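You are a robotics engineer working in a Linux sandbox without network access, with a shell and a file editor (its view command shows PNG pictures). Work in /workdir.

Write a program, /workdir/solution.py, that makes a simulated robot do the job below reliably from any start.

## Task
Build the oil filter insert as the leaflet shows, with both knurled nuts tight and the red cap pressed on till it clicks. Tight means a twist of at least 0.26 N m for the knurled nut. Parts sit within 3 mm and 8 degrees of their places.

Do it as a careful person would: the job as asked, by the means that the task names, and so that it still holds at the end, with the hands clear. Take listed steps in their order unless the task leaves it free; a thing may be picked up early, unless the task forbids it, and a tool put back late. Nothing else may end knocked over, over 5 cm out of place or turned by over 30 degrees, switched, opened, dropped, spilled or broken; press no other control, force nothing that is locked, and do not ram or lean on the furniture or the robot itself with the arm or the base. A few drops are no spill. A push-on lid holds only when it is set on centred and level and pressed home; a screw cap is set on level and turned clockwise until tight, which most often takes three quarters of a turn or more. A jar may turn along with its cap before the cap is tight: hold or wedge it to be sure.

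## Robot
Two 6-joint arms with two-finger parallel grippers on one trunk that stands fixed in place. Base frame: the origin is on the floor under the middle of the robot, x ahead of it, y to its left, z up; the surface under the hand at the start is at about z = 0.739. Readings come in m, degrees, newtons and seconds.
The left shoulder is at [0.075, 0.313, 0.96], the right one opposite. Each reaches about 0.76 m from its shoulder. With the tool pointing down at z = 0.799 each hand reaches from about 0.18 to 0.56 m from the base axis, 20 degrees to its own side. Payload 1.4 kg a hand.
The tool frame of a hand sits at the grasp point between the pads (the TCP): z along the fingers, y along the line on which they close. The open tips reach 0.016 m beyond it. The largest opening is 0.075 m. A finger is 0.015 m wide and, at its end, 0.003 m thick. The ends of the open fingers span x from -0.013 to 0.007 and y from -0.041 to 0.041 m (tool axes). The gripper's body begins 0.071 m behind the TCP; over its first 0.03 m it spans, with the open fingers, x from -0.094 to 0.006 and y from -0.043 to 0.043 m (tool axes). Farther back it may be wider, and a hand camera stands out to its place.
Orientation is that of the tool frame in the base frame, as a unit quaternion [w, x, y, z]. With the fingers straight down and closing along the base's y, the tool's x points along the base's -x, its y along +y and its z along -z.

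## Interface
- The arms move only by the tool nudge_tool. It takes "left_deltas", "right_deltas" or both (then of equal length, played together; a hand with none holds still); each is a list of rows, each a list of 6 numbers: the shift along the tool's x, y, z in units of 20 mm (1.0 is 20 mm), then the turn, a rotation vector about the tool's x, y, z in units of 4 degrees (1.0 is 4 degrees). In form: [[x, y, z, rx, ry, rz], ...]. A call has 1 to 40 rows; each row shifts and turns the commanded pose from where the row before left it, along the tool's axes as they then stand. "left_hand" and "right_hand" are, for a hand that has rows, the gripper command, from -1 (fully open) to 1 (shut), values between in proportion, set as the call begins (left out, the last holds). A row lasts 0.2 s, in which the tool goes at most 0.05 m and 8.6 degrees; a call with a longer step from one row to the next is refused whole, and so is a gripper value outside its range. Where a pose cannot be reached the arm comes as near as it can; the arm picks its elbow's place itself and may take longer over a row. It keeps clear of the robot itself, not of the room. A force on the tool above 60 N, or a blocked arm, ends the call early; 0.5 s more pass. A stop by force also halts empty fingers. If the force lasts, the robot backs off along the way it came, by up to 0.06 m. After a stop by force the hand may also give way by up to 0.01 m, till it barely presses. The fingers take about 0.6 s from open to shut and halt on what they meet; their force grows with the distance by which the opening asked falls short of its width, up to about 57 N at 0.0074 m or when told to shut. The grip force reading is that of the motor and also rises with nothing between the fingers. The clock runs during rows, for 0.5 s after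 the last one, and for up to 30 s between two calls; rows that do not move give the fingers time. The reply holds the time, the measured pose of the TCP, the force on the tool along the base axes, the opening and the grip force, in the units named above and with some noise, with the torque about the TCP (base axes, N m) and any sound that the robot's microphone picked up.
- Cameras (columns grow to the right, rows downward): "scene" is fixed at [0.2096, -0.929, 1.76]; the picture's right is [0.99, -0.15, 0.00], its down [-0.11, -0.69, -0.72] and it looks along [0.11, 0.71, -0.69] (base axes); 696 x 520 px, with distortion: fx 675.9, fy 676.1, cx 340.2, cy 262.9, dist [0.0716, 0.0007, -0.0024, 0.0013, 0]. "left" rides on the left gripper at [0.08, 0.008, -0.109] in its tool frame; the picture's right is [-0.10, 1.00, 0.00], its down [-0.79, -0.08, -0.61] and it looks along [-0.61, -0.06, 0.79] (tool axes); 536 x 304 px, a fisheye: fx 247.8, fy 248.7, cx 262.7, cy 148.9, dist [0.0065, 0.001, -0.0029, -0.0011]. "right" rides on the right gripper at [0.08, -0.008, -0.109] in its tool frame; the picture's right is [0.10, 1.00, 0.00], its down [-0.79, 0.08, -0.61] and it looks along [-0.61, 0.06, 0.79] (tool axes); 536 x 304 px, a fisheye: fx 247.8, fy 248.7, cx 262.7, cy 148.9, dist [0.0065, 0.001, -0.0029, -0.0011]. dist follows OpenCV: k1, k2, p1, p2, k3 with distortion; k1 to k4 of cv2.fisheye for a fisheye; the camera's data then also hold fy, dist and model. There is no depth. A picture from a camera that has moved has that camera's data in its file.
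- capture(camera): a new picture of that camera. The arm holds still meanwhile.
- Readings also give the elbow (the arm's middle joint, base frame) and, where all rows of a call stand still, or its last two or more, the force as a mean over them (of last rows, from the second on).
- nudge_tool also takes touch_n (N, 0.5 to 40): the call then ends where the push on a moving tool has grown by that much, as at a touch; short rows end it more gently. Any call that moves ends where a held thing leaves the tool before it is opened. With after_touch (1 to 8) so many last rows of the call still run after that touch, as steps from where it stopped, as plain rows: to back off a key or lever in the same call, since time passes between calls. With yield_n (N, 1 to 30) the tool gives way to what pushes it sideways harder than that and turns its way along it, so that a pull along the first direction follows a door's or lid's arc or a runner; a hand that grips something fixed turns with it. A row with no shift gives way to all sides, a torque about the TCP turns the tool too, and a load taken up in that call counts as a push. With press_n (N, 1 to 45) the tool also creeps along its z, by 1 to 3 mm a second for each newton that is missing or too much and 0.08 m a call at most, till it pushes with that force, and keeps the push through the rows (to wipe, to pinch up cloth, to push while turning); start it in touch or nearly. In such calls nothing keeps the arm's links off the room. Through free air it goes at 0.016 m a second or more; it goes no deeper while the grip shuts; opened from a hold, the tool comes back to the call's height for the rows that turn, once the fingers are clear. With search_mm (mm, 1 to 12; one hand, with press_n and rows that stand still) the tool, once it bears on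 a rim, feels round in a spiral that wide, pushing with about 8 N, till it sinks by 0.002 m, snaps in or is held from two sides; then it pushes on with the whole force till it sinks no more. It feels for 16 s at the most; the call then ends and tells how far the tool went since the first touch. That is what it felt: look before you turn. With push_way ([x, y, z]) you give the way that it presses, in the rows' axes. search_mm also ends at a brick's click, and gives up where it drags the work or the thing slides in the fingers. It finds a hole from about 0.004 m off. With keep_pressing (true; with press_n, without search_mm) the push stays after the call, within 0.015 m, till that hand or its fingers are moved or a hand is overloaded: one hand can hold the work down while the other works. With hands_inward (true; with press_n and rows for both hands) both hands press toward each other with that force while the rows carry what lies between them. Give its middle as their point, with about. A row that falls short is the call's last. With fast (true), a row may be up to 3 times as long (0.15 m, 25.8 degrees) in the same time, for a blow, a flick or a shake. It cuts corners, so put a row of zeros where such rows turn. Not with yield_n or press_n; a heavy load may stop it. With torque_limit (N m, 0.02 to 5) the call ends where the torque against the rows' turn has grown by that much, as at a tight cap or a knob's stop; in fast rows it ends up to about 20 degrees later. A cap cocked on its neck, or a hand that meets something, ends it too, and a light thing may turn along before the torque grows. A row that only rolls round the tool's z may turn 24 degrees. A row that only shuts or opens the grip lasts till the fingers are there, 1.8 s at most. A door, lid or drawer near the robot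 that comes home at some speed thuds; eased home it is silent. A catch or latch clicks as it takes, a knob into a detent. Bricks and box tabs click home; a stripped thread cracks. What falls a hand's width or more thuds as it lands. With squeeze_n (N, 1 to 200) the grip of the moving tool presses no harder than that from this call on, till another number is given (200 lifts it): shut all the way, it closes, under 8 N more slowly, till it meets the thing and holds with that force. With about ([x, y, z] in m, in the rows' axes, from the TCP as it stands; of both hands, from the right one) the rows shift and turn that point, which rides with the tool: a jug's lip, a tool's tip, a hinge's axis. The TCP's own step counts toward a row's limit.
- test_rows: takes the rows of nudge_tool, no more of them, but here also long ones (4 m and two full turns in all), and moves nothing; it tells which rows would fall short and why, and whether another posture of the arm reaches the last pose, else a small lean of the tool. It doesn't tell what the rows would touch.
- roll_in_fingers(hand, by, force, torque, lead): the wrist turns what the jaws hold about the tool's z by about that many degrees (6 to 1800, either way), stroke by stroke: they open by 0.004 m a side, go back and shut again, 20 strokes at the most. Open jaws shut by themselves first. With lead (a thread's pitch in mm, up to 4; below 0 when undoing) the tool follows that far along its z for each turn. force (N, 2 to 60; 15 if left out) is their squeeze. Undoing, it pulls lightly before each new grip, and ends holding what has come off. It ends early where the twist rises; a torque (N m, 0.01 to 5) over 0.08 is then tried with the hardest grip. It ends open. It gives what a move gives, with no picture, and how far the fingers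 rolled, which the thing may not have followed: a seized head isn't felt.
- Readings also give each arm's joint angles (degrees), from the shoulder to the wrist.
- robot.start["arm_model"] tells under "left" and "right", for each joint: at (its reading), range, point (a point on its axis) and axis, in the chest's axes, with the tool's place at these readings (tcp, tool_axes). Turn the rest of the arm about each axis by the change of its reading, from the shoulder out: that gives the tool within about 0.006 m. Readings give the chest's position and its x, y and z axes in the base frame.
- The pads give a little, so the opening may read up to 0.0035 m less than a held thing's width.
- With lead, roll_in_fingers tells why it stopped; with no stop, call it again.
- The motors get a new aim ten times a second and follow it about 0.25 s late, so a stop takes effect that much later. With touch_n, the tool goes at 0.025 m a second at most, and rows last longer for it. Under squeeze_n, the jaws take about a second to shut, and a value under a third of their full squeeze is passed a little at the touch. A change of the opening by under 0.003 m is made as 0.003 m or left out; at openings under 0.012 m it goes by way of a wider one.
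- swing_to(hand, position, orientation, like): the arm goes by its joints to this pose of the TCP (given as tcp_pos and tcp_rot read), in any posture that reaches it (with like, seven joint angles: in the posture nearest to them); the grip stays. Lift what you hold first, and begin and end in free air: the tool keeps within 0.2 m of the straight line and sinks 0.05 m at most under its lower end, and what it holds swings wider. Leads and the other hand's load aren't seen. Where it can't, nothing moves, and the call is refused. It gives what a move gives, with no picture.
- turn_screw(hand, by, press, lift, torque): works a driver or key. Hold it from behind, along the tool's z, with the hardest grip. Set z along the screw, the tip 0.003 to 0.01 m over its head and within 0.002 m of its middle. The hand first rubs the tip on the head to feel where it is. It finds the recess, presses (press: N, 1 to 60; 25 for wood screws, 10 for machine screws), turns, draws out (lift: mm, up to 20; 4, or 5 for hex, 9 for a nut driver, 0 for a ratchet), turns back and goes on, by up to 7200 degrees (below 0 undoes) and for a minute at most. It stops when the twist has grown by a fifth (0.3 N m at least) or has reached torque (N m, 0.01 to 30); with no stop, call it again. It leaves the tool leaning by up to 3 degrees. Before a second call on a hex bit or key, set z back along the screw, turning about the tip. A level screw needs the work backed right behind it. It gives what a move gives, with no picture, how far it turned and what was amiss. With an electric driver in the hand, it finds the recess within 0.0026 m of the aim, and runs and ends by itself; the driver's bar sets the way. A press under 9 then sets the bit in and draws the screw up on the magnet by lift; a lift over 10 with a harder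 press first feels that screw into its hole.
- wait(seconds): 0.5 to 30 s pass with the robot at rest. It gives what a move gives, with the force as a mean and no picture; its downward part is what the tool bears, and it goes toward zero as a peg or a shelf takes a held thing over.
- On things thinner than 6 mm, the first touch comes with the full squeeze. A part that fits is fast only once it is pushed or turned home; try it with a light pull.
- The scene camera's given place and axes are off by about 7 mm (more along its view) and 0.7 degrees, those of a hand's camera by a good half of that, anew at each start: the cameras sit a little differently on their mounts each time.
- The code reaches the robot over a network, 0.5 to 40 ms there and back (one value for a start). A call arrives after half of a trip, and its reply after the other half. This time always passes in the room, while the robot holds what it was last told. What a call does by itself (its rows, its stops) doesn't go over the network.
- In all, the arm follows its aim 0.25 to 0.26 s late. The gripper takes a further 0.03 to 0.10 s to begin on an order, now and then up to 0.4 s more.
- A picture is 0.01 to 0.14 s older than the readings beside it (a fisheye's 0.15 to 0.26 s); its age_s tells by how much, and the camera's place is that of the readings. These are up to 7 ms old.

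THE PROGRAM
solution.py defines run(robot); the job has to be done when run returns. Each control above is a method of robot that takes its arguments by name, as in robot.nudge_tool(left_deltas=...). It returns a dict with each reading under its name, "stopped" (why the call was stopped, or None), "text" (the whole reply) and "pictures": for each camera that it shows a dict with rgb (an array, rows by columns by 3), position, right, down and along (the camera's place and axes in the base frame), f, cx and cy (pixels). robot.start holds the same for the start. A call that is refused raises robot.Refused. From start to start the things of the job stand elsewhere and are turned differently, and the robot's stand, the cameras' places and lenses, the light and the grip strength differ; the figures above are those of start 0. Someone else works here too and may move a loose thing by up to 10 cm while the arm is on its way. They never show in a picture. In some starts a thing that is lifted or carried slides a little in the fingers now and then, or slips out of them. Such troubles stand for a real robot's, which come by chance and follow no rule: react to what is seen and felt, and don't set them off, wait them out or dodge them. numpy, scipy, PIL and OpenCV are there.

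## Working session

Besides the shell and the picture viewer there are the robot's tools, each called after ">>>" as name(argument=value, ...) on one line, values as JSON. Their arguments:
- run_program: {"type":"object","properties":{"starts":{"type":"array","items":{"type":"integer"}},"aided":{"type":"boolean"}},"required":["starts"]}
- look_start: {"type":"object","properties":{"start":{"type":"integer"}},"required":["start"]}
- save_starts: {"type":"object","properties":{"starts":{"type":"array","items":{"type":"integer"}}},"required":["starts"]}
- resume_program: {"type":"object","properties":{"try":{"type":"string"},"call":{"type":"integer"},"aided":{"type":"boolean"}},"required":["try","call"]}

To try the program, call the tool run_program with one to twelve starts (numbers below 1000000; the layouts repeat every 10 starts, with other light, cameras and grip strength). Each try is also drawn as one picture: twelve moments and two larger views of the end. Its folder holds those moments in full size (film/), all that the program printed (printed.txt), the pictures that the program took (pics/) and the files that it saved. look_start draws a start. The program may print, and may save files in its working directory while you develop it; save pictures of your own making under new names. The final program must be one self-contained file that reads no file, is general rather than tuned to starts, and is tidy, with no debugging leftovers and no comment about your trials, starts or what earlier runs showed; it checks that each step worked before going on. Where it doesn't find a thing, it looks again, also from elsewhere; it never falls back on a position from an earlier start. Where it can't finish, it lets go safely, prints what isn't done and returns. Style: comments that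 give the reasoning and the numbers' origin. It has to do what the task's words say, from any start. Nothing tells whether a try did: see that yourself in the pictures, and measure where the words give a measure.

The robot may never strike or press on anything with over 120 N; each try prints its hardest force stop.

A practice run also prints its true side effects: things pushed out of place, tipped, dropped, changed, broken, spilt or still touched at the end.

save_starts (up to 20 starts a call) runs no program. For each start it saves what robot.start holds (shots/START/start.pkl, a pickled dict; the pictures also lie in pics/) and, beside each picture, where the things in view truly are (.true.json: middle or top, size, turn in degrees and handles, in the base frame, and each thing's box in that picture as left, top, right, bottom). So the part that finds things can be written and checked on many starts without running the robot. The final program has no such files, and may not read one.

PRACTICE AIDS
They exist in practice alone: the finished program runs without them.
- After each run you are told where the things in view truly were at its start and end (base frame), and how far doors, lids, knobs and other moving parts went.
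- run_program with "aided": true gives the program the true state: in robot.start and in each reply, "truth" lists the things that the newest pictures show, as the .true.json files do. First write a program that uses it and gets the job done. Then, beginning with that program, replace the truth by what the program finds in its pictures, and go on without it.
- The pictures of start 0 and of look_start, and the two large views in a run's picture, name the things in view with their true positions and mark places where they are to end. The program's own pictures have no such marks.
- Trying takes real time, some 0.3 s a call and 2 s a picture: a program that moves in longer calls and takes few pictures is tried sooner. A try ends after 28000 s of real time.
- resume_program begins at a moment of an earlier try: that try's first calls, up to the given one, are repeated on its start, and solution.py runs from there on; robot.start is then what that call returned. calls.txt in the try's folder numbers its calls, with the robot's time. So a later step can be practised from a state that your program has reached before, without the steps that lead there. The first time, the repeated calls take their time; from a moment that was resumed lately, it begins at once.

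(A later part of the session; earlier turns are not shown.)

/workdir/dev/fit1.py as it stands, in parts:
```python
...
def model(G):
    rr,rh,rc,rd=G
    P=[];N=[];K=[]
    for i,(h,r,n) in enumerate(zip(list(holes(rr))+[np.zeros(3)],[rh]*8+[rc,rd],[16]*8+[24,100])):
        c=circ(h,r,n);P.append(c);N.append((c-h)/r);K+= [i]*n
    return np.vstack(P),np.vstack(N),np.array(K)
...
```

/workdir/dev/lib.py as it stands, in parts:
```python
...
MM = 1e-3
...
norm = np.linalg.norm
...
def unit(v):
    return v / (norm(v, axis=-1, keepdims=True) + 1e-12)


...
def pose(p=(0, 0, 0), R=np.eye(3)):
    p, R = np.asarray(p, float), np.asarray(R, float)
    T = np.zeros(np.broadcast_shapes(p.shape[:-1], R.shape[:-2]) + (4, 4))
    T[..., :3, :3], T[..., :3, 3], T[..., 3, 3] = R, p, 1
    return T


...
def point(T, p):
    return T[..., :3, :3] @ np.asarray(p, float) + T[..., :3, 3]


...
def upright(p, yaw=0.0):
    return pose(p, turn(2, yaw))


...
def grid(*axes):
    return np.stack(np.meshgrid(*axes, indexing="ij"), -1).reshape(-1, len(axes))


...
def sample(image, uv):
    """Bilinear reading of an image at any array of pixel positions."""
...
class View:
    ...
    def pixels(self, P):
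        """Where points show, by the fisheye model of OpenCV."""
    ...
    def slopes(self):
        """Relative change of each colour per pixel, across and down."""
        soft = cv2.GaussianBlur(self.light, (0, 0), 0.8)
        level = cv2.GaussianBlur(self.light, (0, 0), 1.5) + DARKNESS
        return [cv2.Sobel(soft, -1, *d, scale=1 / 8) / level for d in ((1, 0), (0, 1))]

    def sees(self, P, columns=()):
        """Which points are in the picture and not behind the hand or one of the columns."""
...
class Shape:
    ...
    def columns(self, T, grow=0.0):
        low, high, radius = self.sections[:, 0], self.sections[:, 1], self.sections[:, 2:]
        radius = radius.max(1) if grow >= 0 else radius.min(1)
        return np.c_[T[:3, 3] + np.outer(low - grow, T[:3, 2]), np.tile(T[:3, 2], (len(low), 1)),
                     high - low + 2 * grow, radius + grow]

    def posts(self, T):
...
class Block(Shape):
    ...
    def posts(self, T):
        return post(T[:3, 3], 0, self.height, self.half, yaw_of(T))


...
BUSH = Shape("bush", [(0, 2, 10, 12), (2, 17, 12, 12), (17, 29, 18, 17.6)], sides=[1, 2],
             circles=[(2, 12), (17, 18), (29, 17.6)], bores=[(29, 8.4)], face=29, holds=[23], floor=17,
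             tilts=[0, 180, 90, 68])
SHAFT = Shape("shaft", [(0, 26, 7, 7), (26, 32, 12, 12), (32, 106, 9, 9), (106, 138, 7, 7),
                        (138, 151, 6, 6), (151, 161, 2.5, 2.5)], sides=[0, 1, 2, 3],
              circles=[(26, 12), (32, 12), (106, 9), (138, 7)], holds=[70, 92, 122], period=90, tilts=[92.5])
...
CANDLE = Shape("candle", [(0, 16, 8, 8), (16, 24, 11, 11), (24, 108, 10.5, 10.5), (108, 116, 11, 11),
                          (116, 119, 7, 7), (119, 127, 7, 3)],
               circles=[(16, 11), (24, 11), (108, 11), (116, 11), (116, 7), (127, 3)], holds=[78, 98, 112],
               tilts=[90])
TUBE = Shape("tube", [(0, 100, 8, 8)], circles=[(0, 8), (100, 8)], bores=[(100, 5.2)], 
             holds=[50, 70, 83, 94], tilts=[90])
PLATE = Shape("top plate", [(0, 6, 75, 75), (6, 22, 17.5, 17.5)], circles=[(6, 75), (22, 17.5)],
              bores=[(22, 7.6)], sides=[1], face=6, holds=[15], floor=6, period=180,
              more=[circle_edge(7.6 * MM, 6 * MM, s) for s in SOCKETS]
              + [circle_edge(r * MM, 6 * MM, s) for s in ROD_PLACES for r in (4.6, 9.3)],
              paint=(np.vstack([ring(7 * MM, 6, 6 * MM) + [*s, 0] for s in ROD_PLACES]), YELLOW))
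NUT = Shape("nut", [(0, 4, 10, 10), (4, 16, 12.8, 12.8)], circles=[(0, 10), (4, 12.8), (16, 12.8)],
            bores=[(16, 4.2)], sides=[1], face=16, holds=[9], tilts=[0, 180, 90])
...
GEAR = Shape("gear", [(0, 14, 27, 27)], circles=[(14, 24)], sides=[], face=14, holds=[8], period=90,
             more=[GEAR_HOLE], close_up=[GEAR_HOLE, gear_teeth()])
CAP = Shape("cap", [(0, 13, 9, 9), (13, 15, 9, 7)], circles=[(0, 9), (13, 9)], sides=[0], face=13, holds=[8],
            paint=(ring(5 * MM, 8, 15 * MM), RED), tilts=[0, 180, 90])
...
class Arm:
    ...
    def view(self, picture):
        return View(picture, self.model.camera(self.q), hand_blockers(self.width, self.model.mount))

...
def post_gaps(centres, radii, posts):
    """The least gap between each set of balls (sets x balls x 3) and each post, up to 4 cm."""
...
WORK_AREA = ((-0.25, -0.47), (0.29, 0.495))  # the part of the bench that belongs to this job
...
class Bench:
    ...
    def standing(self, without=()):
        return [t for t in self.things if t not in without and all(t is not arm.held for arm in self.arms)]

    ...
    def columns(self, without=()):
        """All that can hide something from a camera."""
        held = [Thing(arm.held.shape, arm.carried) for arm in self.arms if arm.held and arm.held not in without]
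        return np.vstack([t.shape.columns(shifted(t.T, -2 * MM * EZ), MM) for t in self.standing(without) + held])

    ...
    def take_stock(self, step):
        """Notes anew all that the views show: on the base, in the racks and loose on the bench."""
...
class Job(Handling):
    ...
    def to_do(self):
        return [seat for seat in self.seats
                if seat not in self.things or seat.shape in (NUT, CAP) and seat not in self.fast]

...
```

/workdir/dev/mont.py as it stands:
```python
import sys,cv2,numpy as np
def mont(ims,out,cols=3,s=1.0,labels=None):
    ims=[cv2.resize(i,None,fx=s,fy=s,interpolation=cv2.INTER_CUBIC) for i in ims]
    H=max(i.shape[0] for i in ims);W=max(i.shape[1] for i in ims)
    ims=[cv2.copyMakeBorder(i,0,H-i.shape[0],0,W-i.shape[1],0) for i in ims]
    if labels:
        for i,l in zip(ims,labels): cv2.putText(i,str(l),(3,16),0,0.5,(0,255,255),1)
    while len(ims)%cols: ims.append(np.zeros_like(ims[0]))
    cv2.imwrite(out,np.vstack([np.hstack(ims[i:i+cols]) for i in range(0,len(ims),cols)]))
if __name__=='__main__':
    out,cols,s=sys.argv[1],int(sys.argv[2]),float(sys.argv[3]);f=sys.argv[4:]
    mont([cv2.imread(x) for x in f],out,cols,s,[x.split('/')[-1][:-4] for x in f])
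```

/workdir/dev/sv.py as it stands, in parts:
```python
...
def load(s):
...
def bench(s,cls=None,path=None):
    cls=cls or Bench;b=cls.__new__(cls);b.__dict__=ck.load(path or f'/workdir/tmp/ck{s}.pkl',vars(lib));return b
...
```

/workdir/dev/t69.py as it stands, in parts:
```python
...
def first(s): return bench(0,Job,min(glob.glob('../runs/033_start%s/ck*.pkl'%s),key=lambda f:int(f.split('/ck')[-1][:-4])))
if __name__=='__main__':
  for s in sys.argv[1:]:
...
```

```bash
cd /workdir; for s in 44 49; do echo == $s; grep -v "stock" runs/049_start$s/log.txt | head -5 | cut -c1-900; done; echo == 45; grep -v stock runs/049_start45/log.txt | tail -32 | head -22| cut -c1-400; cat dev/t28.py dev/t50.py
```

```text
== 44
109 bush l 20/23  seen -0.4,0.6,0.2 71 at -0.4,0.1,-1.4 grip -0.8,-0.4,-0.3 79 B grip 0.0,-0.0,-0.1 77 B hover -0.5,-0.8,20.4 end 0.4,-1.2,0.2 askew 0.19 seen -0.5,-1.7,0.1 84
136 shaft l 25/92  seen 0.5,-0.3,-0.2 82 at 0.0,-0.4,-0.2 grip 0.2,-0.6,-0.2 75 B grip 0.0,-0.1,0.2 76 B grip 0.0,-0.1,-0.0 68 B hover 0.8,-0.1,30.7 end 1.1,0.0,0.0 askew 0.10 seen 0.1,-0.4,-0.4 79
165 candl l 30/78  seen 1.3,-0.1,0.6 80 at 0.3,-0.0,0.4 grip -0.1,-0.7,-0.3 64 B grip 0.9,-0.3,-0.5 74 B hover -0.5,0.1,18.6 end -0.1,-0.8,-0.2 askew 0.12 seen 0.3,-0.2,0.1 82
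191 candl r 30/78  seen -0.2,1.2,-0.1 85 at -0.8,0.1,-0.2 grip -0.1,0.4,-0.1 79 B grip -0.4,0.1,0.2 75 B hover -0.3,-0.4,18.9 end 0.5,0.9,-0.3 askew 0.10 seen 0.6,0.1,-0.2 80
218 candl l 20/98  seen 0.6,-0.4,1.2 88 at 0.8,-0.1,0.3 grip 0.6,-0.4,-0.6 78 B grip -0.3,-0.4,-0.0 76 B hover -0.2,-0.2,20.7 caught 1.7,-0.7,16.2 end -0.1,0.2,0.7 askew 0.11 seen 0.2,-0.4,0.2 80
== 49
109 bush l 35/23  seen -0.4,0.5,0.5 75 at -0.1,0.3,-0.6 grip -0.1,-0.3,-0.2 84 B grip -0.1,0.1,0.0 88 B hover -0.2,0.6,19.1 end 0.4,-0.3,0.4 askew 0.20 seen 0.3,-0.7,0.3 86
136 shaft l 45/70  seen 0.9,0.2,-0.2 82 at 2.3,0.6,1.7 grip 0.1,-0.3,-0.7 81  grip 0.1,-0.1,-0.0 84 B hover -0.2,-0.2,29.3 TROUBLE 157 the left arm was stopped in row 5 (left hand): the force on the tool passed its limit at 151 N (the readings are from after the stop); the commanded pose is now the measured one
 TROUBLE 159 the left arm fell short
 TROUBLE 266 no loose bush is to be seen
 TROUBLE 366 no loose bush is to be seen
== 45
  turns 6.00 646 0.20  0.20  0.21  0.21  0.18  0.15  0.13  0.07 
  turns 6.03 659 0.31  0.22  0.27  0.26  0.17  0.27  0.24  0.02 
  turns 6.05 672 0.31  0.26  0.28  0.21  0.18  0.08  0.10  0.12 
  turns 6.08 685 0.24  0.30  0.20  0.14  0.16  0.15  0.09  0.10 
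  turns 6.11 698 0.25  0.20  0.23  0.26  0.18  0.19  0.11  0.13 
  turns 6.14 711 0.23  0.27  0.31  0.28  0.22  0.16  0.22  0.09  TROUBLE 723 the nut does not get tight
777 stroke left 45 38 -82
  turns 0.07 779 0.26  0.30  0.43  0.40  0.38  0.37  0.32  0.28 
  turns 0.09 792 0.31  0.33  0.29  0.27  0.25  0.27  0.22  0.20 
  turns 0.12 805 0.33  0.15  0.23  0.31  0.27  0.17  0.13  0.13 
  turns 0.15 818 0.34  0.31  0.28  0.29  0.25  0.20  0.16  0.11 
  turns 0.18 831 0.27  0.33  0.30  0.26  0.29  0.33  0.31  0.26 
  turns 0.21 844 0.33  0.37  0.36  0.28  0.31  0.23  0.18  0.22 
  turns 0.23 857 0.33  0.32  0.28  0.24  0.29  0.24  0.23  0.18 
  turns 0.26 870 0.24  0.35  0.40  0.34  0.33  0.25  0.23  0.18 
882 nut r 30/9  seen 0.5,0.1,-0.7 72 at -0.7,-0.1,-0.5 grip -0.2,0.7,0.4 76  grip -0.4,-0.1,0.4 65  hover -0.2,-0.2,13.3 end -0.2,0.6,1.1 askew 0.07 seen 0.1,0.6,0.6 74
912 stroke right 45 97 -30
  turns 5.99 979 0.15  0.14  0.22  0.25  0.33  0.29  0.27  TROUBLE 986 the right arm does not reach there
 TROUBLE 987 the hand has no way out
 TROUBLE 987 the hand has no way out
 TROUBLE 987 the hand has no way out
 TROUBLE 987 the hand has no way out
from sv import *
import sys
d=ck.load('../runs/%s/shots.pkl'%sys.argv[1],vars(lib));lo,hi=map(int,sys.argv[2:4])
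prev={}
for n,k,a,r in d['log']:
    if k=='capture': continue
    for h in('left','right'):
        q=np.delete(r[h+'_joint angles'],2);p=np.array(r[h+'_tcp_pos'])*1e3
        if lo<=n<=hi and h+'_deltas' in a:
            rows=np.array(a[h+'_deltas']);w,*x=r[h+'_tcp_rot'];R=Rotation.from_quat([*x,w]).as_matrix()
            print(n,h[0],len(rows),'cmd',(R@rows[:,:3].sum(0)*20).round(1),'got',(p-prev[h][0]).round(1),'dq',(q-prev[h][1]).round(1),'F',r[h+'_ft_force'],'w %.1f'%(r[h+'_width']*1e3),r['stopped'] or '')
        prev[h]=p,q

import pickle,sys
run=sys.argv[1];lo,hi=map(int,sys.argv[2:4]);names=sys.argv[4].split(',');last=None
for n,k,a,r in pickle.load(open('../runs/%s/log.pkl'%run,'rb')):
    if lo<=n<=hi and r.get('truth'):
        cur=[(t['centre'],t.get('yaw'),t.get('tilt')) for t in r['truth'] if any(w in t['name'] for w in names)]
        if cur!=last: print(n,k[:5],*cur)
        last=cur
```

```bash
cd /workdir; grep -n TROUBLE runs/049_start44/log.txt | cut -c1-500; cd dev; sed -i "s#^d=ck.load('../runs/%s/shots.pkl'%sys.argv\[1\],vars(lib));#import pickle;d=dict(log=pickle.load(open('../runs/%s/log.pkl'%sys.argv[1],'rb')));#" t28.py; python3 t28.py 049_start49 150 159 | cut -c1-220; python3 t50.py 049_start49 130 159 bush,drive | cut -c1-200; grep -v stock ../runs/049_start45/log.txt | grep -n -B3 -A3 "turns 6.00 646" | cut -c1-200
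```

```text
24:767 cap l 25/8  seen 1.2,-0.3,0.1 91 at 0.6,-0.1,-0.1 grip -1.0,-0.5,-0.2 81  grip 0.2,-0.0,-0.4 89  hover 0.0,-0.0,12.3 end -0.0,-0.5,0.4 askew 0.23 22 -1.9,1.2,-4.2 snap TROUBLE 792 the left arm was stopped in row 11 (left hand): the force on the tool passed its limit at 114 N (the readings are from after the stop); the commanded pose is now the measured one
151 l 7 cmd [ -3.7   0.3 -32.3] got [ -3.1  -0.5 -31. ] dq [ 0.3  0.9  5.4 -6.   0.  -0.6] F [-0.2, 0.2, -1.7] w 17.1 
152 l 4 cmd [ 0.5 -0.7 -1. ] got [ 0.2 -0.5 -2.6] dq [ 0.   0.9 -1.6  1.4  0.   0.5] F [-2.8, 2.0, -2.0] w 17.1 
153 l 4 cmd [-0.5  0.5 -4.1] got [ 0.3  0.1 -2.5] dq [ 0.   0.1  0.4 -0.6  0.   0. ] F [1.0, -1.3, -1.0] w 17.1 
154 l 4 cmd [ 0.4  0.9 -2. ] got [ 0.3  0.6 -1.7] dq [-0.1  0.   0.5 -0.5  0.   0. ] F [0.3, 0.7, -0.9] w 17.1 
155 l 5 cmd [  0.9   1.8 -12.2] got [  0.4   1.  -12.3] dq [-0.1  1.   1.  -1.7  0.3  0. ] F [-2.0, 1.3, -1.2] w 17.1 
156 l 5 cmd [  3.7  -0.7 -18.8] got [35.9 -2.  55.9] dq [-0.9 -2.7 -0.3 -8.8  3.2 -0.8] F [0.2, 2.5, 5.4] w 13.1 stopped in row 5 (left hand): the force on the tool passed its limit at 151 N (the readings are from after 
157 l 6 cmd [-30.4  -5.8 -20.9] got [-19.1 -20.   -1.8] dq [ 1.5  0.  -1.8  4.4 -3.4  0.9] F [0.9, 1.1, 7.3] w 12.9 
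158 l 30 cmd [-128.6  397.    44.6] got [-24.8 422.5  -9.2] dq [-41.1 -27.5  43.2 -10.5  -4.5 -13.4] F [1.2, -0.6, 7.2] w 12.9 
159 l 32 cmd [-326.5 -194.9   28.9] got [-252.5 -291.8  -73. ] dq [ 45.3  -3.6  10.2  26.4 -14.5   1.6] F [1.9, -1.5, -2.5] w 12.9 
130 nudge ([0.561, -0.042, 0.778], -69.0, 0) ([0.527, 0.349, 0.827], -54.0, 0)
143 nudge ([0.561, -0.042, 0.778], -69.0, 0) ([0.527, 0.348, 0.827], -54.0, 0)
144 nudge ([0.561, -0.042, 0.778], -69.0, 0) ([0.528, 0.349, 0.827], -54.0, 0)
145 nudge ([0.561, -0.042, 0.778], -69.0, 0) ([0.526, 0.349, 0.859], -54.0, 0)
148 nudge ([0.561, -0.042, 0.778], -69.0, 0) ([0.564, -0.041, 0.913], -85.0, 1)
151 nudge ([0.561, -0.042, 0.778], -69.0, 0) ([0.561, -0.041, 0.883], -85.0, 1)
152 nudge ([0.561, -0.042, 0.778], -69.0, 0) ([0.561, -0.042, 0.88], -85.0, 0)
153 nudge ([0.561, -0.042, 0.778], -69.0, 0) ([0.561, -0.042, 0.878], -85.0, 0)
154 nudge ([0.561, -0.042, 0.778], -69.0, 0) ([0.561, -0.042, 0.876], -85.0, 0)
155 nudge ([0.561, -0.042, 0.778], -69.0, 0) ([0.561, -0.041, 0.864], -85.0, 0)
156 nudge ([0.56, -0.045, 0.778], 3.0, 1) ([0.598, -0.04, 0.861], 180.0, 9)
157 nudge ([0.563, -0.039, 0.788], 13.0, 25) ([0.592, -0.067, 0.861], 174.0, 8)
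158 nudge ([0.563, -0.039, 0.788], 13.0, 25) ([0.558, 0.357, 0.853], -159.0, 4)
159 nudge ([0.563, -0.039, 0.788], 13.0, 25) ([0.263, 0.094, 0.804], 121.0, 61)
15-550 stroke left 45 38 -82
16-  turns 5.94 620 0.19  0.25  0.24  0.27  0.30  0.35  0.30  0.29 
17-  turns 5.97 633 0.26  0.23  0.26  0.27  0.19  0.14  0.12  0.11 
18:  turns 6.00 646 0.20  0.20  0.21  0.21  0.18  0.15  0.13  0.07 
19-  turns 6.03 659 0.31  0.22  0.27  0.26  0.17  0.27  0.24  0.02 
20-  turns 6.05 672 0.31  0.26  0.28  0.21  0.18  0.08  0.10  0.12 
21-  turns 6.08 685 0.24  0.30  0.20  0.14  0.16  0.15  0.09  0.10 
```

```bash
cd /workdir/dev; cat t67.py; python3 t67.py 049 2>&1 | cut -c1-260 | tail -20
```

```text
import sys,re,glob
for pre in sys.argv[1:]:
  for f in sorted(glob.glob('/workdir/runs/%s*/log.txt'%pre)):
    out=[];n=0
    for l in open(f):
        t=l.split()
        if len(t)<4 or not t[0].isdigit() or t[2] not in 'lr': continue
        n+=1
        g=[[float(x) for x in t[i+1].split(',')] for i,w in enumerate(t) if w=='grip']
        for k,x in enumerate(g[:3]):
            if max(map(abs,x))>3.2: out.append('%s#%d:%.0f,%.0f'%(t[1],k,x[0],x[2]))
        if 'slipped' in l: out.append('%s#%d:OUT'%(t[1],len(g)))
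    print(f.split('/')[-2],n,*out)
049_start40 16 shaft#0:2,-4
049_start41 12 candl#0:OUT candl#1:OUT candl#0:7,7
049_start42 16
049_start43 16
049_start44 16
049_start45 14
049_start46 1 bush#1:OUT
049_start47 16
049_start48 16 candl#0:0,8 candl#0:5,10 candl#0:2,4
049_start49 2
```

```bash
cd /workdir/dev; cat sv.py ck.py show.py; ls ../runs/049_start41 ../runs/049_start46 | tr '\n' ' '
```

```text
import os;os.environ['OMP_NUM_THREADS']='1'
import lib,time,pickle
from lib import *
from mont import mont
np.set_printoptions(precision=2,suppress=True,linewidth=200)
SC=np.r_[[1e3]*3,[1/DEG]*3]
def load(s):
    d=pickle.load(open(f'/workdir/runs/009_start{s}/survey.pkl','rb'))
    V=[View(*v) for v in d['views']];M=[]
    for m in d['models']:
        a=ArmModel.__new__(ArmModel);a.__dict__=m;M.append(a)
    F=[np.array([.06,.3,.96]),np.array([.06,-.3,.96])];a,b=M[0].stand[:3,3],M[1].stand[:3,3]
    yaw=np.arctan2(*(a-b)[[1,0]])-np.pi/2;W=upright((a+b)/2,yaw)@pose(-(F[0]+F[1])/2)
    if os.path.exists('/workdir/tmp/W.pkl'): W=pickle.load(open('/workdir/tmp/W.pkl','rb'))[s];yaw=yaw_of(W)
    tr=[(t['name'],point(W,t['centre']),t.get('yaw',0)*DEG+yaw) for t in d['truth']]
    return V,M,W,tr,d
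def draw(v,outline,s=3,box=None,col=(0,255,0),gam=1):
    uv=v.pixels(outline[:,:3]);c=uv.mean(0) if len(uv) else v.size/2
    w,h=box if box else (int(np.ptp(uv[:,0]))+24,int(np.ptp(uv[:,1]))+24)
    A=np.array([[s,0,(w/2-c[0])*s],[0,s,(h/2-c[1])*s]])
    im=cv2.warpAffine(((v.picture['rgb'][...,::-1]/255.)**gam*255).astype(np.uint8),A,(int(w*s),int(h*s)),flags=cv2.INTER_CUBIC)
    for u in uv@A[:,:2].T+A[:,2]: cv2.circle(im,tuple((u*8).round().astype(int).tolist()),6,col,-1,cv2.LINE_AA,3)
    return im
def side(v,c,w,lo,hi,s=4,axis=EZ,gam=.7,marks=True):
    """picture laid on the upright plane through c facing the camera; s px per mm"""
    x=unit(np.cross(c-v.eye,axis));us=np.arange(-w,w,1/s)*MM;zs=np.arange(hi,lo,-1/s)*MM
    P=c+us[None,:,None]*x+zs[:,None,None]*axis
    im=cv2.remap(((v.picture['rgb'][...,::-1]/255.)**gam*255).astype(np.uint8),v.pixels(P).astype(np.float32),None,cv2.INTER_CUBIC)
    for z in range(int(np.ceil(lo/10))*10,int(hi),10):
        y=int((hi-z)*s);cv2.line(im,(0,y),(8,y),(0,255,255));cv2.putText(im,str(z),(9,y+4),0,.35,(0,255,255))
    e=v.eye-c-axis*(lo+hi)/2e3;cv2.putText(im,'d%d e%d'%(norm(e)*1e3,np.arcsin(e@axis/norm(e))/DEG),(40,12),0,.4,(255,255,0));return im
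import ck
def bench(s,cls=None,path=None):
    cls=cls or Bench;b=cls.__new__(cls);b.__dict__=ck.load(path or f'/workdir/tmp/ck{s}.pkl',vars(lib));return b
def world_of(SH):
    P=[t['centre'] for x in SH[len(SH)//3:] for t in x['truth'] or [] if 'filter c' in t['name'] and not t.get('tilt')]
    B=[t['centre'] for x in SH[6:] for t in x['truth'] or [] if 'bronze bush' in t['name']];c=np.median(B,0)
    P=np.unique(P,axis=0);P=P[abs(norm((P-c)[:,:2],axis=1)-.06)<.003];P=P[abs(P[:,2]-c[2]-.05)<.002];a=np.arctan2(*(P-c)[:,[1,0]].T)
    yaw=np.angle(np.exp(10j*(a-np.pi/2)).mean())/10;k=np.round((a-np.pi/2-yaw)/(36*DEG)).astype(int)%10
    o=(P[:,:2]-STATIONS[k]@turn(2,yaw)[:2,:2].T).mean(0);return inv(upright([*o,P[:,2].mean()-.0875],yaw))
"""checkpoints: pickle the job without robot; classes and shapes by name"""
import pickle,io
def dump(obj,path,G):
    names={id(v):k for k,v in G.items() if (isinstance(v,type) and v.__module__==G['Thing'].__module__) or isinstance(v,G['Shape'])}
    class P(pickle.Pickler):
        def persistent_id(s,o):
            if id(o) in names: return names[id(o)]
            if type(o).__name__ in('Rec','Fake'): return '@robot'
        def reducer_override(s,o):
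            if isinstance(o,G['View']): return (G['View'],(o.picture,o.T,o.blockers))
            return NotImplemented
    f=open(path,'wb') if isinstance(path,str) else path;P(f,4).dump(obj);f.flush()
def load(path,G,robot=None):
    class U(pickle.Unpickler):
        def persistent_load(s,k): return robot if k=='@robot' else G[k]
    import os
    if path.endswith('shots.pkl') and not os.path.exists(path):
        f=open(path[:-3]+'bin','rb');S=[]
        try:
            while 1: S.append(U(f).load())
        except EOFError: pass
        L=path.replace('shots','log');return dict(shots=S,log=pickle.load(open(L,'rb')) if os.path.exists(L) else [])
    return U(open(path,'rb')).load()
"""show.py run n1 n2 ... : shots with overlays"""
from sv import *
import sys
d=ck.load('../runs/%s/shots.pkl'%sys.argv[1],vars(lib));ims=[];L=[]
print([s['n'] for s in d['shots']])
for s in d['shots']:
    if str(s['n']) in sys.argv[2:]:
        v=s['view'];v.T=s['T0'];TH=s['things']
        out=[sh.outline(v,T,np.vstack([a.columns(shifted(b,-2*MM*EZ),MM) for a,b in TH if b is not T and not (sh is BASE and a is BASE_FOOT)])) for sh,T in TH]
        im=cv2.resize(((v.picture['rgb'][...,::-1]/255.)**.7*255).astype(np.uint8),None,fx=1.8,fy=1.8,interpolation=cv2.INTER_CUBIC)
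        for u in (v.pixels(np.vstack(out)[:,:3])+.5)*1.8-.5: cv2.circle(im,tuple((u*8).round().astype(int).tolist()),5,(0,255,0),-1,cv2.LINE_AA,3)
        ims.append(im);L.append(s['n'])
        if os.environ.get('TR'): print(s['n'],[(t['name'],t['centre'],t.get('yaw'),{k:x for k,x in t.items() if k not in('name','centre','yaw','box','size')}) for t in s['truth'] or [] if any(k in t['name'] for k in os.environ['TR'].split(','))])
if ims: mont(ims,'../tmp/m.png',2,labels=L)
../runs/049_start41: calls.txt ck1012.pkl ck109.pkl ck1112.pkl ck1212.pkl ck1313.pkl ck162.pkl ck192.pkl ck225.pkl ck252.pkl ck314.pkl ck340.pkl ck452.pkl ck490.pkl ck517.pkl ck544.pkl ck581.pkl ck612.pkl ck712.pkl ck812.pkl ck912.pkl film film.png log.pkl log.txt pics printed.txt shots.bin solution.py st1012.pkl st1062.pkl st109.pkl st1112.pkl st1162.pkl st1212.pkl st1263.pkl st1313.pkl st1363.pkl st1413.pkl st162.pkl st314.pkl st402.pkl st452.pkl st662.pkl st712.pkl st762.pkl st812.pkl st862.pkl st912.pkl st962.pkl tr1012.pkl tr1112.pkl tr113.pkl tr1212.pkl tr1313.pkl tr1413.pkl tr262.pkl tr353.pkl tr612.pkl tr712.pkl tr812.pkl tr912.pkl  ../runs/049_start46: calls.txt ck109.pkl ck221.pkl ck321.pkl ck421.pkl ck521.pkl ck621.pkl ck721.pkl ck821.pkl film film.png log.pkl log.txt pics printed.txt shots.bin solution.py st109.pkl st171.pkl st221.pkl st271.pkl st321.pkl st371.pkl st421.pkl st471.pkl st521.pkl st571.pkl st621.pkl st671.pkl st721.pkl st771.pkl st821.pkl st871.pkl st921.pkl tr122.pkl tr221.pkl tr321.pkl tr421.pkl tr521.pkl tr621.pkl tr721.pkl tr821.pkl tr921.pkl 
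```

```bash
cd /workdir/dev; grep -v stock ../runs/049_start41/log.txt | grep -n "slipped" | cut -c1-250; grep -o "lacking.*" ../runs/049_start41/log.txt | head -8 | tr '\n' ' '; cat > t70.py <<'E'
import pickle,sys
run=sys.argv[1];lo,hi=map(int,sys.argv[2:4]);last=None
for n,k,a,r in pickle.load(open('../runs/%s/log.pkl'%run,'rb')):
    if lo<=n<=hi and r.get('truth'):
        cur=[(t['name'][:8],tuple(t['centre']),t.get('yaw'),t.get('tilt')) for t in r['truth']]
        seen=globals().setdefault('S',set());new=[c for c in cur if c not in seen];seen|=set(cur)
        h=[x for x in('left','right') if x+'_deltas' in a]
        if last: print(n,k[:4],*[(x[0],len(a[x+'_deltas']),r[x+'_tcp_pos'],r[x+'_width']) for x in h],*new[:3],(r.get('stopped') or '')[:60],r.get('heard') or '')
        last=cur
E
echo; python3 t70.py 049_start41 259 263;python3 t70.py 049_start41 348 355; python3 t70.py 049_start46 116 124
```

```text
5:252 candl r 45/112  seen -1.7,0.3,0.0 73 at -0.2,0.9,-0.5 TROUBLE 262 the candle slipped out of the fingers
7:340 candl l 45/98  seen -0.0,0.8,0.2 84 at 0.4,-0.1,0.5 grip 0.1,-0.5,-0.1 80 B TROUBLE 353 the candle slipped out of the fingers
lacking [] lacking [] lacking [] lacking ['candle'] lacking ['candle'] lacking ['candle'] lacking ['candle'] lacking ['candle'] 
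260 nudg ('r', 6, [0.5476, -0.1346, 0.8618], 0.0212) ('filter c', (0.552, -0.134, 0.806), -103.0, 1)  
261 nudg ('r', 4, [0.5487, -0.1346, 0.8617], 0.0209) ('filter c', (0.553, -0.134, 0.806), -103.0, 1)  
262 nudg ('r', 10, [0.5485, -0.1346, 0.8879], 0.0) ('filter c', (0.55, -0.137, 0.806), -117.0, 4) stopped in row 10 (right hand): the held thing left the tool 
263 nudg ('r', 4, [0.5486, -0.1346, 0.8878], 0.0099) ('filter c', (0.552, -0.137, 0.806), -117.0, 3)  
349 nudg ('l', 4, [0.5375, 0.1449, 0.8477], 0.0209) ('filter c', (0.54, 0.149, 0.806), -94.0, 0)  
350 nudg ('l', 10, [0.5371, 0.1447, 0.8718], 0.0209) ('filter c', (0.54, 0.149, 0.829), -94.0, 0)  
351 wait  
352 capt  
353 nudg ('l', 22, [0.5794, 0.1193, 0.9349], 0.0) ('filter c', (0.64, 0.132, 0.745), -93.0, 90) stopped in row 5 (left hand): the held thing left the tool;  
354 nudg ('l', 16, [0.5267, 0.1893, 0.968], 0.0)  
355 wait  
117 nudg ('l', 6, [0.38, 0.0692, 0.7707], 0.0346) ('bronze b', (0.384, 0.064, 0.752), -49.0, 0)  
118 nudg ('l', 5, [0.3806, 0.0696, 0.771], 0.0346) ('bronze b', (0.385, 0.065, 0.752), -49.0, 0)  
119 nudg ('l', 6, [0.3783, 0.0707, 0.7792], 0.0346) ('bronze b', (0.382, 0.066, 0.76), -49.0, 1)  
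120 wait  
121 capt  
122 nudg ('l', 20, [0.4798, 0.0162, 0.8453], 0.0) ('bronze b', (0.419, 0.01, 0.756), -55.0, 90) stopped in row 7 (left hand): the held thing left the tool;  
123 nudg ('l', 16, [0.4386, 0.1835, 0.9705], 0.0)  
124 wait  
```

View /workdir/runs/049_start41/film.png

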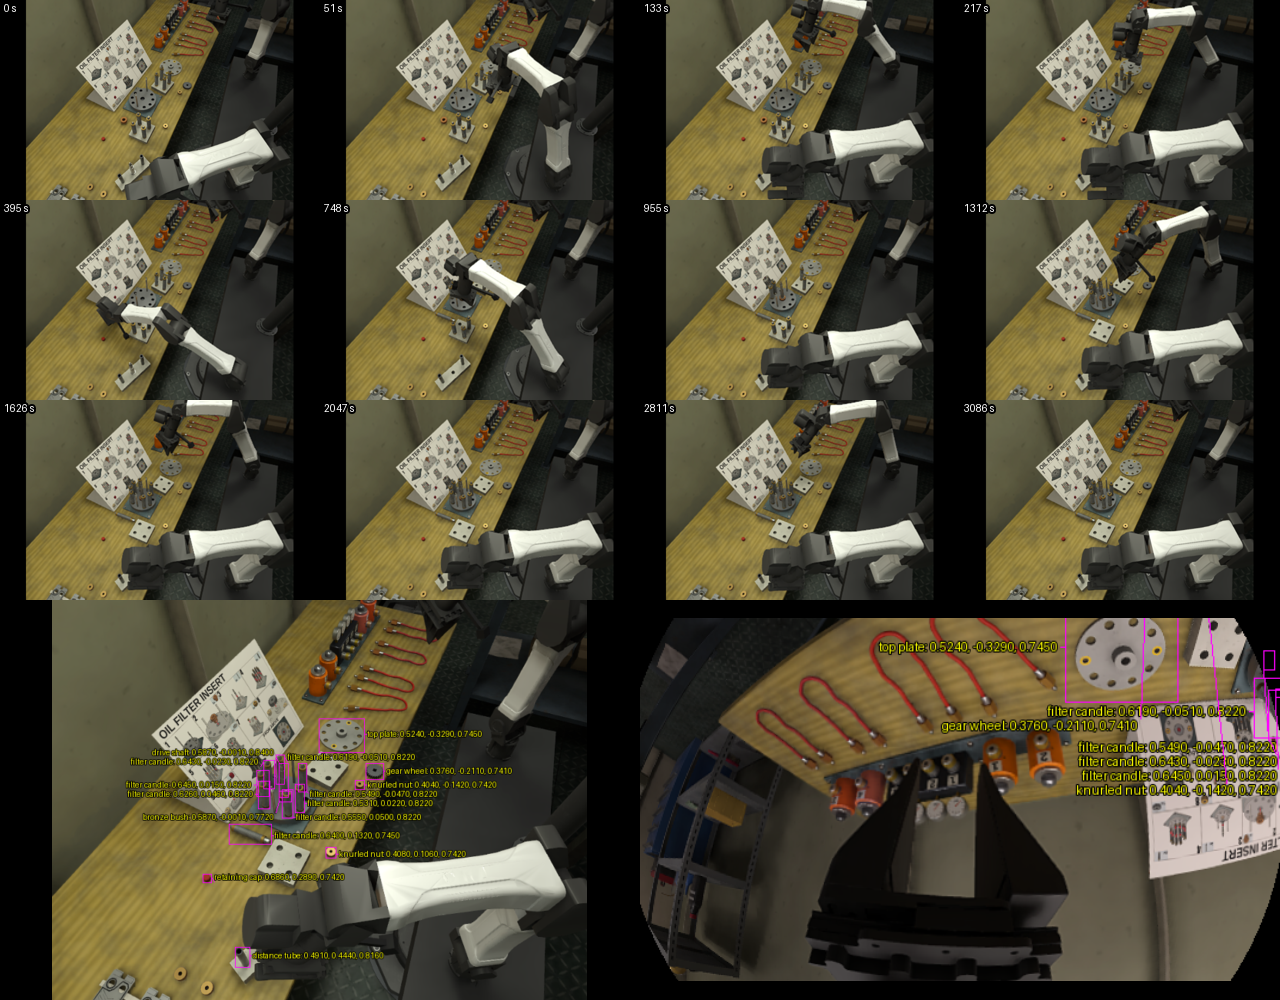

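```bash
cd /workdir/dev; cat > t71.py <<'E'
import pickle,sys,glob,os
for d in sorted(sum((glob.glob('../runs/%s*'%p) for p in sys.argv[1:]),[])):
    st=sorted(int(os.path.basename(f)[2:-4]) for f in glob.glob(d+'/st*.pkl'))
    if len(st)<2 or not os.path.exists(d+'/log.pkl'): continue
    log=pickle.load(open(d+'/log.pkl','rb'));last=None
    for s in st:
        odd=sorted({(t['name'].split()[-1],tuple(t['centre']),t.get('yaw'),t.get('tilt')) for n,k,a,r in log if s-45<=n<=s for t in r.get('truth') or [] if (t.get('tilt') or 0)>12 and 'leaf' not in t['name']})
        if odd and odd!=last: print(d[8:],s,*odd[:5])
        last=odd
E
python3 t71.py 032 033 049 | cut -c1-330; python3 - <<'E'
import pickle
log=pickle.load(open('../runs/049_start41/log.pkl','rb'))
print([t for n,k,a,r in log if n==353 for t in r['truth'] if t.get('tilt')][:2])
E
```

```text
032_start0 1122 ('plug', (0.498, -0.425, 0.749), -89.0, 90)
033_start34 471 ('shaft', (0.296, 0.352, 0.746), 106.0, 92)
033_start35 739 ('bush', (0.546, 0.046, 0.792), -172.0, 68) ('candle', (0.435, 0.076, 0.748), -7.0, 90) ('candle', (0.477, 0.237, 0.772), 25.0, 90) ('plate', (0.377, 0.138, 0.75), -124.0, 173) ('shaft', (0.386, 0.017, 0.747), -27.0, 92)
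033_start36 507 ('bush', (0.499, 0.117, 0.753), 108.0, 68) ('shaft', (-0.739, 0.157, 0.008), 2.0, 92)
033_start38 109 ('plug', (0.493, -0.477, 0.748), -86.0, 90)
033_start39 255 ('bush', (0.591, -0.04, 0.796), -31.0, 68) ('shaft', (0.669, 0.162, 0.75), -149.0, 92)
049_start41 402 ('candle', (0.64, 0.132, 0.745), -93.0, 90)
049_start46 171 ('bush', (0.419, 0.01, 0.756), -55.0, 90)
049_start49 216 ('bush', (0.563, -0.039, 0.788), 13.0, 25) ('shaft', (0.175, 0.017, 0.056), -11.0, 92)
[{'name': 'filter candle', 'centre': [0.64, 0.132, 0.745], 'size': [0.022, 0.022, 0.127], 'yaw': -93.0, 'tilt': 90, 'foot_top_z': [0.733, 0.757]}]
```

```bash
cd /workdir/dev; cat > stray.py <<'E'
from sv import *
WORK=np.array(WORK_AREA)
def rim_points(shape):
    """rows of z, radius, angle"""
    rows=[]
    for z in np.linspace(0,shape.height,int(shape.height/(18*MM))*2+5)[1::2]:
        r=next(s[2] for s in shape.sections if s[1]>=z)
        rows+=[(z,r,0),(z,r,np.pi)]
    for z,r,sign in((0,shape.sections[0,2],-1),(shape.height,shape.sections[-1,3],1)):
        rows+=[(z,r,sign*a) for a in np.linspace(0,np.pi,3+2*min(int(r/(6*MM)),2))[1:-1]]
    return np.array(rows).T
class Lead:
    def __init__(s,view,blur):
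        gx,gy=view.slopes();e=((gx+1j*gy)**2).mean(2);e=e/(abs(e)+.07**2)
        s.view=view;s.edges=cv2.GaussianBlur(np.dstack([e.real,e.imag,abs(e)]),(0,0),blur)
def field(view,blur):
    gx,gy=view.slopes();e=((gx+1j*gy)**2).mean(2);e=e/(abs(e)+.07**2)
    return cv2.GaussianBlur(np.dstack([e.real,e.imag,abs(e)]),(0,0),blur)
def rim_score(view,shape,middles,axes,blur):
    z,r,a=np.float32(rim_points(shape))
    ends=np.complex64(view.pixels(middles[:,None]+axes[:,None]*[[-.5],[.5]]*shape.height)@[1,1j])
    along=ends[:,1:]-ends[:,:1];way=along/(abs(along)+1e-9)
    far=np.float32(norm(middles-view.eye,axis=1,keepdims=True))
    round_=np.float32(abs(((middles-view.eye)*axes).sum(1,keepdims=True)))/far+1e-3
    uv=ends[:,:1]+along*(z/np.float32(shape.height))+way*np.float32(view.focus[0])/far*r*(1j*np.cos(a)+round_*np.sin(a))
    normal=(way*(1j*round_*np.cos(a)+np.sin(a)))**2
    e=sample(field(view,blur),np.stack([uv.real,uv.imag],-1))
    return ((e[...,0]*normal.real+e[...,1]*normal.imag)/(abs(normal)+1e-12)).mean(1)
def search(b,shape,dbg=None):
    rng=np.random.default_rng(0);t0=time.time()
    STEP=10*MM;axes=[np.arange(lo,hi,STEP) for lo,hi in zip((*WORK[0],10*MM),(*WORK[1],0.1))]
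    spots=grid(*axes);posts=np.vstack([b.fences]+[t.shape.posts(t.T) for t in b.standing()]);columns=b.columns()
    spots=spots[post_gaps(spots[:,None],np.zeros(1),posts).min(1)>3*MM]
    W=np.array([v.sees(spots,columns)*(norm(spots-v.eye,axis=1)<.5) for v in b.views])
    busy=np.array([sample(field(v,6),v.pixels(spots))[:,2] for v in b.views])
    busy=np.exp((W*np.log(busy+.01)).sum(0)/(W.sum(0)+1e-9))*(W.sum(0)>1)
    p=busy**3
    if dbg is not None: k=norm(spots-dbg,axis=1).argmin();print(' busy %.2f views %d rank %.3f share %.4f'%(busy[k],W[:,k].sum(),(busy>busy[k]).mean(),p[norm(spots-dbg,axis=1)<.015].sum()/p.sum()),'%.1fs'%(time.time()-t0),end='')
    home=rng.choice(len(spots),200000,p=p/p.sum())
    middles=spots[home]+rng.uniform(-.5,.5,(len(home),3))*STEP
    axes=unit(rng.normal(size=(len(home),3))*[1,1,.3 if shape.height>.05 else 1])
    for blur,keep,brood in((2.5,3000,20),(2,1000,20),(1.5,300,40),(1,100,60),(.7,12,1)):
        score=np.zeros(len(home))
        for v,w in zip(b.views,W):
            k=w[home]
            if k.any(): score[k]+=rim_score(v,shape,middles[k],axes[k],blur)
        score/=W.sum(0)[home]+1
        order=np.argsort(-score)[:10*keep+1000]
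        if keep<=1000:
            balls=middles[order,None]+axes[order,None]*np.linspace(-.35,.35,5)[:,None]*shape.height
            order=order[np.minimum(post_gaps(balls,np.zeros(5),posts).min(1),balls[...,2].min(1))>3*MM]
        cell=np.round(middles[order]/(30*MM if brood==1 else 6*MM))@[1e6,1e3,1]
        order=order[np.sort(np.unique(cell,return_index=True)[1])][:keep]
        if dbg is not None: d=norm(middles[order]-dbg,axis=1)<(.02 if shape.height>.05 else .008);print(' |',d.argmax() if d.any() else '-','%.2f/%.2f'%(score[order][d].max(initial=0),score[order][~d].max(initial=0)),end='')
        order=np.repeat(order,brood);home=home[order];noise=rng.normal(size=(3,len(order),3))*blur*(np.arange(len(order))%brood>0)[:,None]
        middles=middles[order]+noise[0]*MM+axes[order]*noise[2][:,:1]*shape.height/25;axes=unit(axes[order]+noise[1]*2*MM/shape.height)
    print(' %.1fs'%(time.time()-t0))
    return middles,axes
CASES=[('033_start34',471),('033_start35',739),('033_start36',507),('033_start39',255),('049_start41',402),('049_start46',171),('049_start49',216)]
NAMES=dict(shaft=SHAFT,bush=BUSH,candle=CANDLE,tube=TUBE,nut=NUT,cap=CAP,wheel=GEAR,plate=PLATE)
def case(run,s):
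    b=bench(0,Job,'../runs/%s/st%d.pkl'%(run,s));log=pickle.load(open('../runs/%s/log.pkl'%run,'rb'))
    F=[a.foot for a in b.arms];A,B=(a.model.stand[:3,3] for a in b.arms)
    W=upright((A+B)/2,np.arctan2(*(A-B)[[1,0]])-np.pi/2)@pose(-(F[0]+F[1])/2)
    odd=sorted({(t['name'].split()[-1],tuple(t['centre']),t.get('yaw'),t.get('tilt')) for n,k,a,r in log if s-45<=n<=s for t in r.get('truth') or [] if (t.get('tilt') or 0)>12 and t['name'].split()[-1] in NAMES and t['centre'][2]>.6})
    return b,[(NAMES[n],point(W,c),tilt) for n,c,yaw,tilt in odd]
lib.note=lib.say=lambda *a,**k:0
if __name__=='__main__':
  for run,s in CASES:
    b,odd=case(run,s);b.take_stock(b.to_do()[0].shape)
    for shape,c,tilt in odd:
        print(run[-2:],shape.name,(c*1e3).round(),tilt,end='');search(b,shape,c)
E
python3 stray.py
```

```text
34 shaft [-209.  340.    9.] 92 busy 0.79 views 2 rank 0.000 share 0.0015 1.1s | 1 0.34/0.35 | 8 0.35/0.37 | 2 0.40/0.41 | 5 0.42/0.44 | 3 0.44/0.47 2.9s
35 bush [13. 21. 53.] 68 busy 0.80 views 10 rank 0.002 share 0.0025 1.1s | 32 0.19/0.26 | 18 0.24/0.33 | 70 0.27/0.38 | - 0.00/0.43 | - 0.00/0.46 2.8s
35 candle [-99.  46.   9.] 90 busy 0.76 views 10 rank 0.005 share 0.0014 1.1s | 9 0.31/0.34 | 29 0.34/0.37 | 26 0.37/0.40 | 36 0.40/0.43 | 8 0.43/0.47 3.1s
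35 candle [-63. 209.  33.] 90 busy 0.72 views 8 rank 0.012 share 0.0019 1.0s | 0 0.34/0.33 | 1 0.36/0.37 | 4 0.39/0.40 | 0 0.43/0.43 | 0 0.47/0.46 3.2s
35 top plate [-159.  106.   11.] 173 busy 0.30 views 4 rank 0.518 share 0.0001 1.1s | 2141 0.08/0.21 | 541 0.15/0.25 | - 0.00/0.30 | - 0.00/0.34 | - 0.00/0.38 3.0s
35 shaft [-146.  -15.    8.] 92 busy 0.77 views 6 rank 0.004 share 0.0008 1.1s | 1 0.34/0.35 | 0 0.37/0.37 | 0 0.40/0.39 | 1 0.45/0.45 | 3 0.47/0.48 3.2s
36 bush [-78. 133.  14.] 68 busy 0.70 views 8 rank 0.006 share 0.0017 1.3s | 44 0.20/0.26 | 26 0.26/0.29 | 54 0.28/0.35 | 80 0.31/0.42 | - 0.00/0.46 2.9s
39 bush [32. -5. 54.] 68 busy 0.85 views 14 rank 0.000 share 0.0026 1.1s | 36 0.21/0.28 | 14 0.27/0.33 | 22 0.31/0.36 | 6 0.39/0.43 | 2 0.44/0.48 2.7s
39 shaft [129. 188.   8.] 92 busy 0.75 views 6 rank 0.005 share 0.0014 1.1s | 125 0.24/0.31 | 148 0.27/0.33 | 63 0.31/0.37 | - 0.00/0.43 | - 0.00/0.45 3.1s
41 candle [ 49. 129.   9.] 90 busy 0.78 views 9 rank 0.001 share 0.0018 1.2s | 0 0.37/0.35 | 0 0.44/0.38 | 0 0.49/0.43 | 0 0.52/0.47 | 0 0.54/0.48 3.2s
46 bush [-153.   23.   16.] 90 busy 0.80 views 7 rank 0.000 share 0.0022 1.5s | 17 0.22/0.26 | 0 0.30/0.29 | 0 0.34/0.33 | 0 0.40/0.38 | 0 0.48/0.43 3.1s
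49 bush [ 4. -1. 45.] 25 busy 0.71 views 13 rank 0.005 share 0.0009 1.3s | 4 0.27/0.32 | 2 0.33/0.36 | 7 0.36/0.40 | 20 0.39/0.45 | - 0.00/0.48 3.1s
```

```bash
cd /workdir/dev; cat > t72.py <<'E'
from stray import *
ims=[]
for run,s in [CASES[i] for i in(1,3,4,5)]:
    b,odd=case(run,s)
    for shape,c,tilt in odd[:2]:
        if len(ims)>=24: break
        vs=sorted([v for v in b.views if v.sees(c[None])[0]],key=lambda v:norm(v.eye-c))[:2]
        for v in vs:
            u=v.pixels(c);A=np.array([[2,0,100-2*u[0]],[0,2,100-2*u[1]]],float)
            ims.append(cv2.warpAffine(((v.picture['rgb'][...,::-1]/255.)**.8*255).astype(np.uint8),A,(200,200),flags=cv2.INTER_CUBIC))
            e=field(v,.3);h=np.dstack([(np.arctan2(e[...,1],e[...,0])%(2*np.pi))/np.pi*90,255+0*e[...,0],e[...,2]*255]).astype(np.uint8)
            ims.append(cv2.warpAffine(cv2.cvtColor(h,cv2.COLOR_HSV2BGR),A,(200,200)))
mont(ims,'../tmp/m.png',8)
E
python3 t72.py
```

```text
(no output)
```

View /workdir/tmp/m.png

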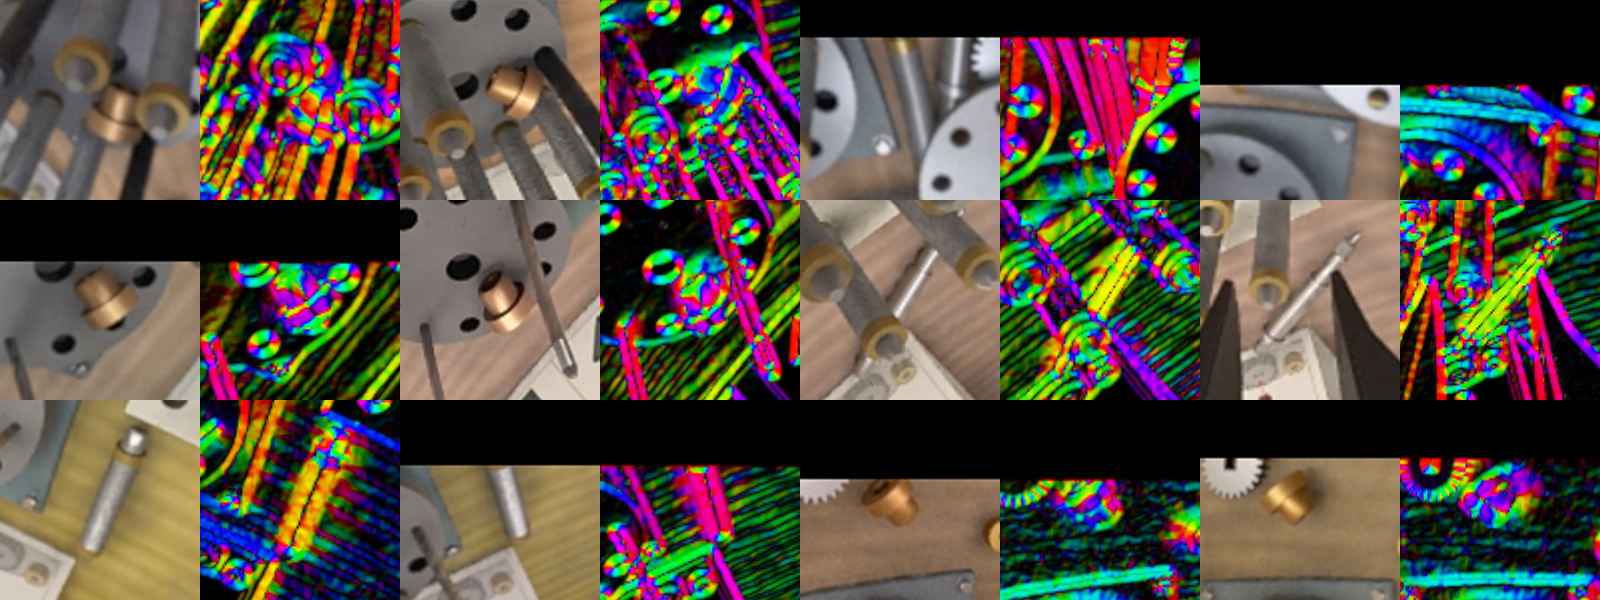

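```bash
cd /workdir/dev; cat > t72.py <<'E'
from stray import *
ims=[]
for (run,s),j in [(CASES[0],0),(CASES[2],0),(CASES[3],1)]:
    b,odd=case(run,s);b.take_stock(b.to_do()[0].shape)
    shape,c,tilt=odd[j];M,A=search(b,shape);col=b.columns()
    for m,a in list(zip(M,A))[:6]: print(shape.name,(m*1e3).round(),a.round(1),sum(v.sees(m[None],col)[0] and norm(v.eye-m)<.5 for v in b.views))
E
python3 t72.py
```

```text
 3.4s
shaft [-100.  355.   22.] [-0.3  0.9 -0. ] 4
shaft [-189.  350.   13.] [-0.9 -0.4  0.2] 3
shaft [-191.  348.   15.] [-0.9 -0.5  0.2] 3
shaft [-201.  328.   21.] [-0.9 -0.4  0.3] 5
shaft [-205.  349.    7.] [-1.  -0.3  0. ] 2
shaft [-187.  337.   15.] [-0.9 -0.4  0.2] 3
 3.2s
bush [142. 217.  32.] [-0.8 -0.1 -0.5] 6
bush [-87. 131.  19.] [ 0.3  0.8 -0.5] 8
bush [-15. -62.  56.] [-0.2 -1.  -0. ] 7
bush [-122.  238.   33.] [-1.   0.2 -0.2] 6
bush [-14. -62.  56.] [-0.1 -1.   0.1] 7
bush [139. 173.  42.] [ 0.6  0.5 -0.5] 7
 3.6s
shaft [-84.   1.  12.] [-0.1 -1.   0. ] 8
shaft [-27. 375.  28.] [-0.5  0.9 -0. ] 6
shaft [157. -94.   8.] [-0.1  1.   0.1] 3
shaft [-85.   5.  16.] [-0.1 -1.   0. ] 8
shaft [ 83. 202.  40.] [ 0.8 -0.2 -0.6] 4
shaft [-27. 374.  27.] [-0.5  0.9 -0. ] 6
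```

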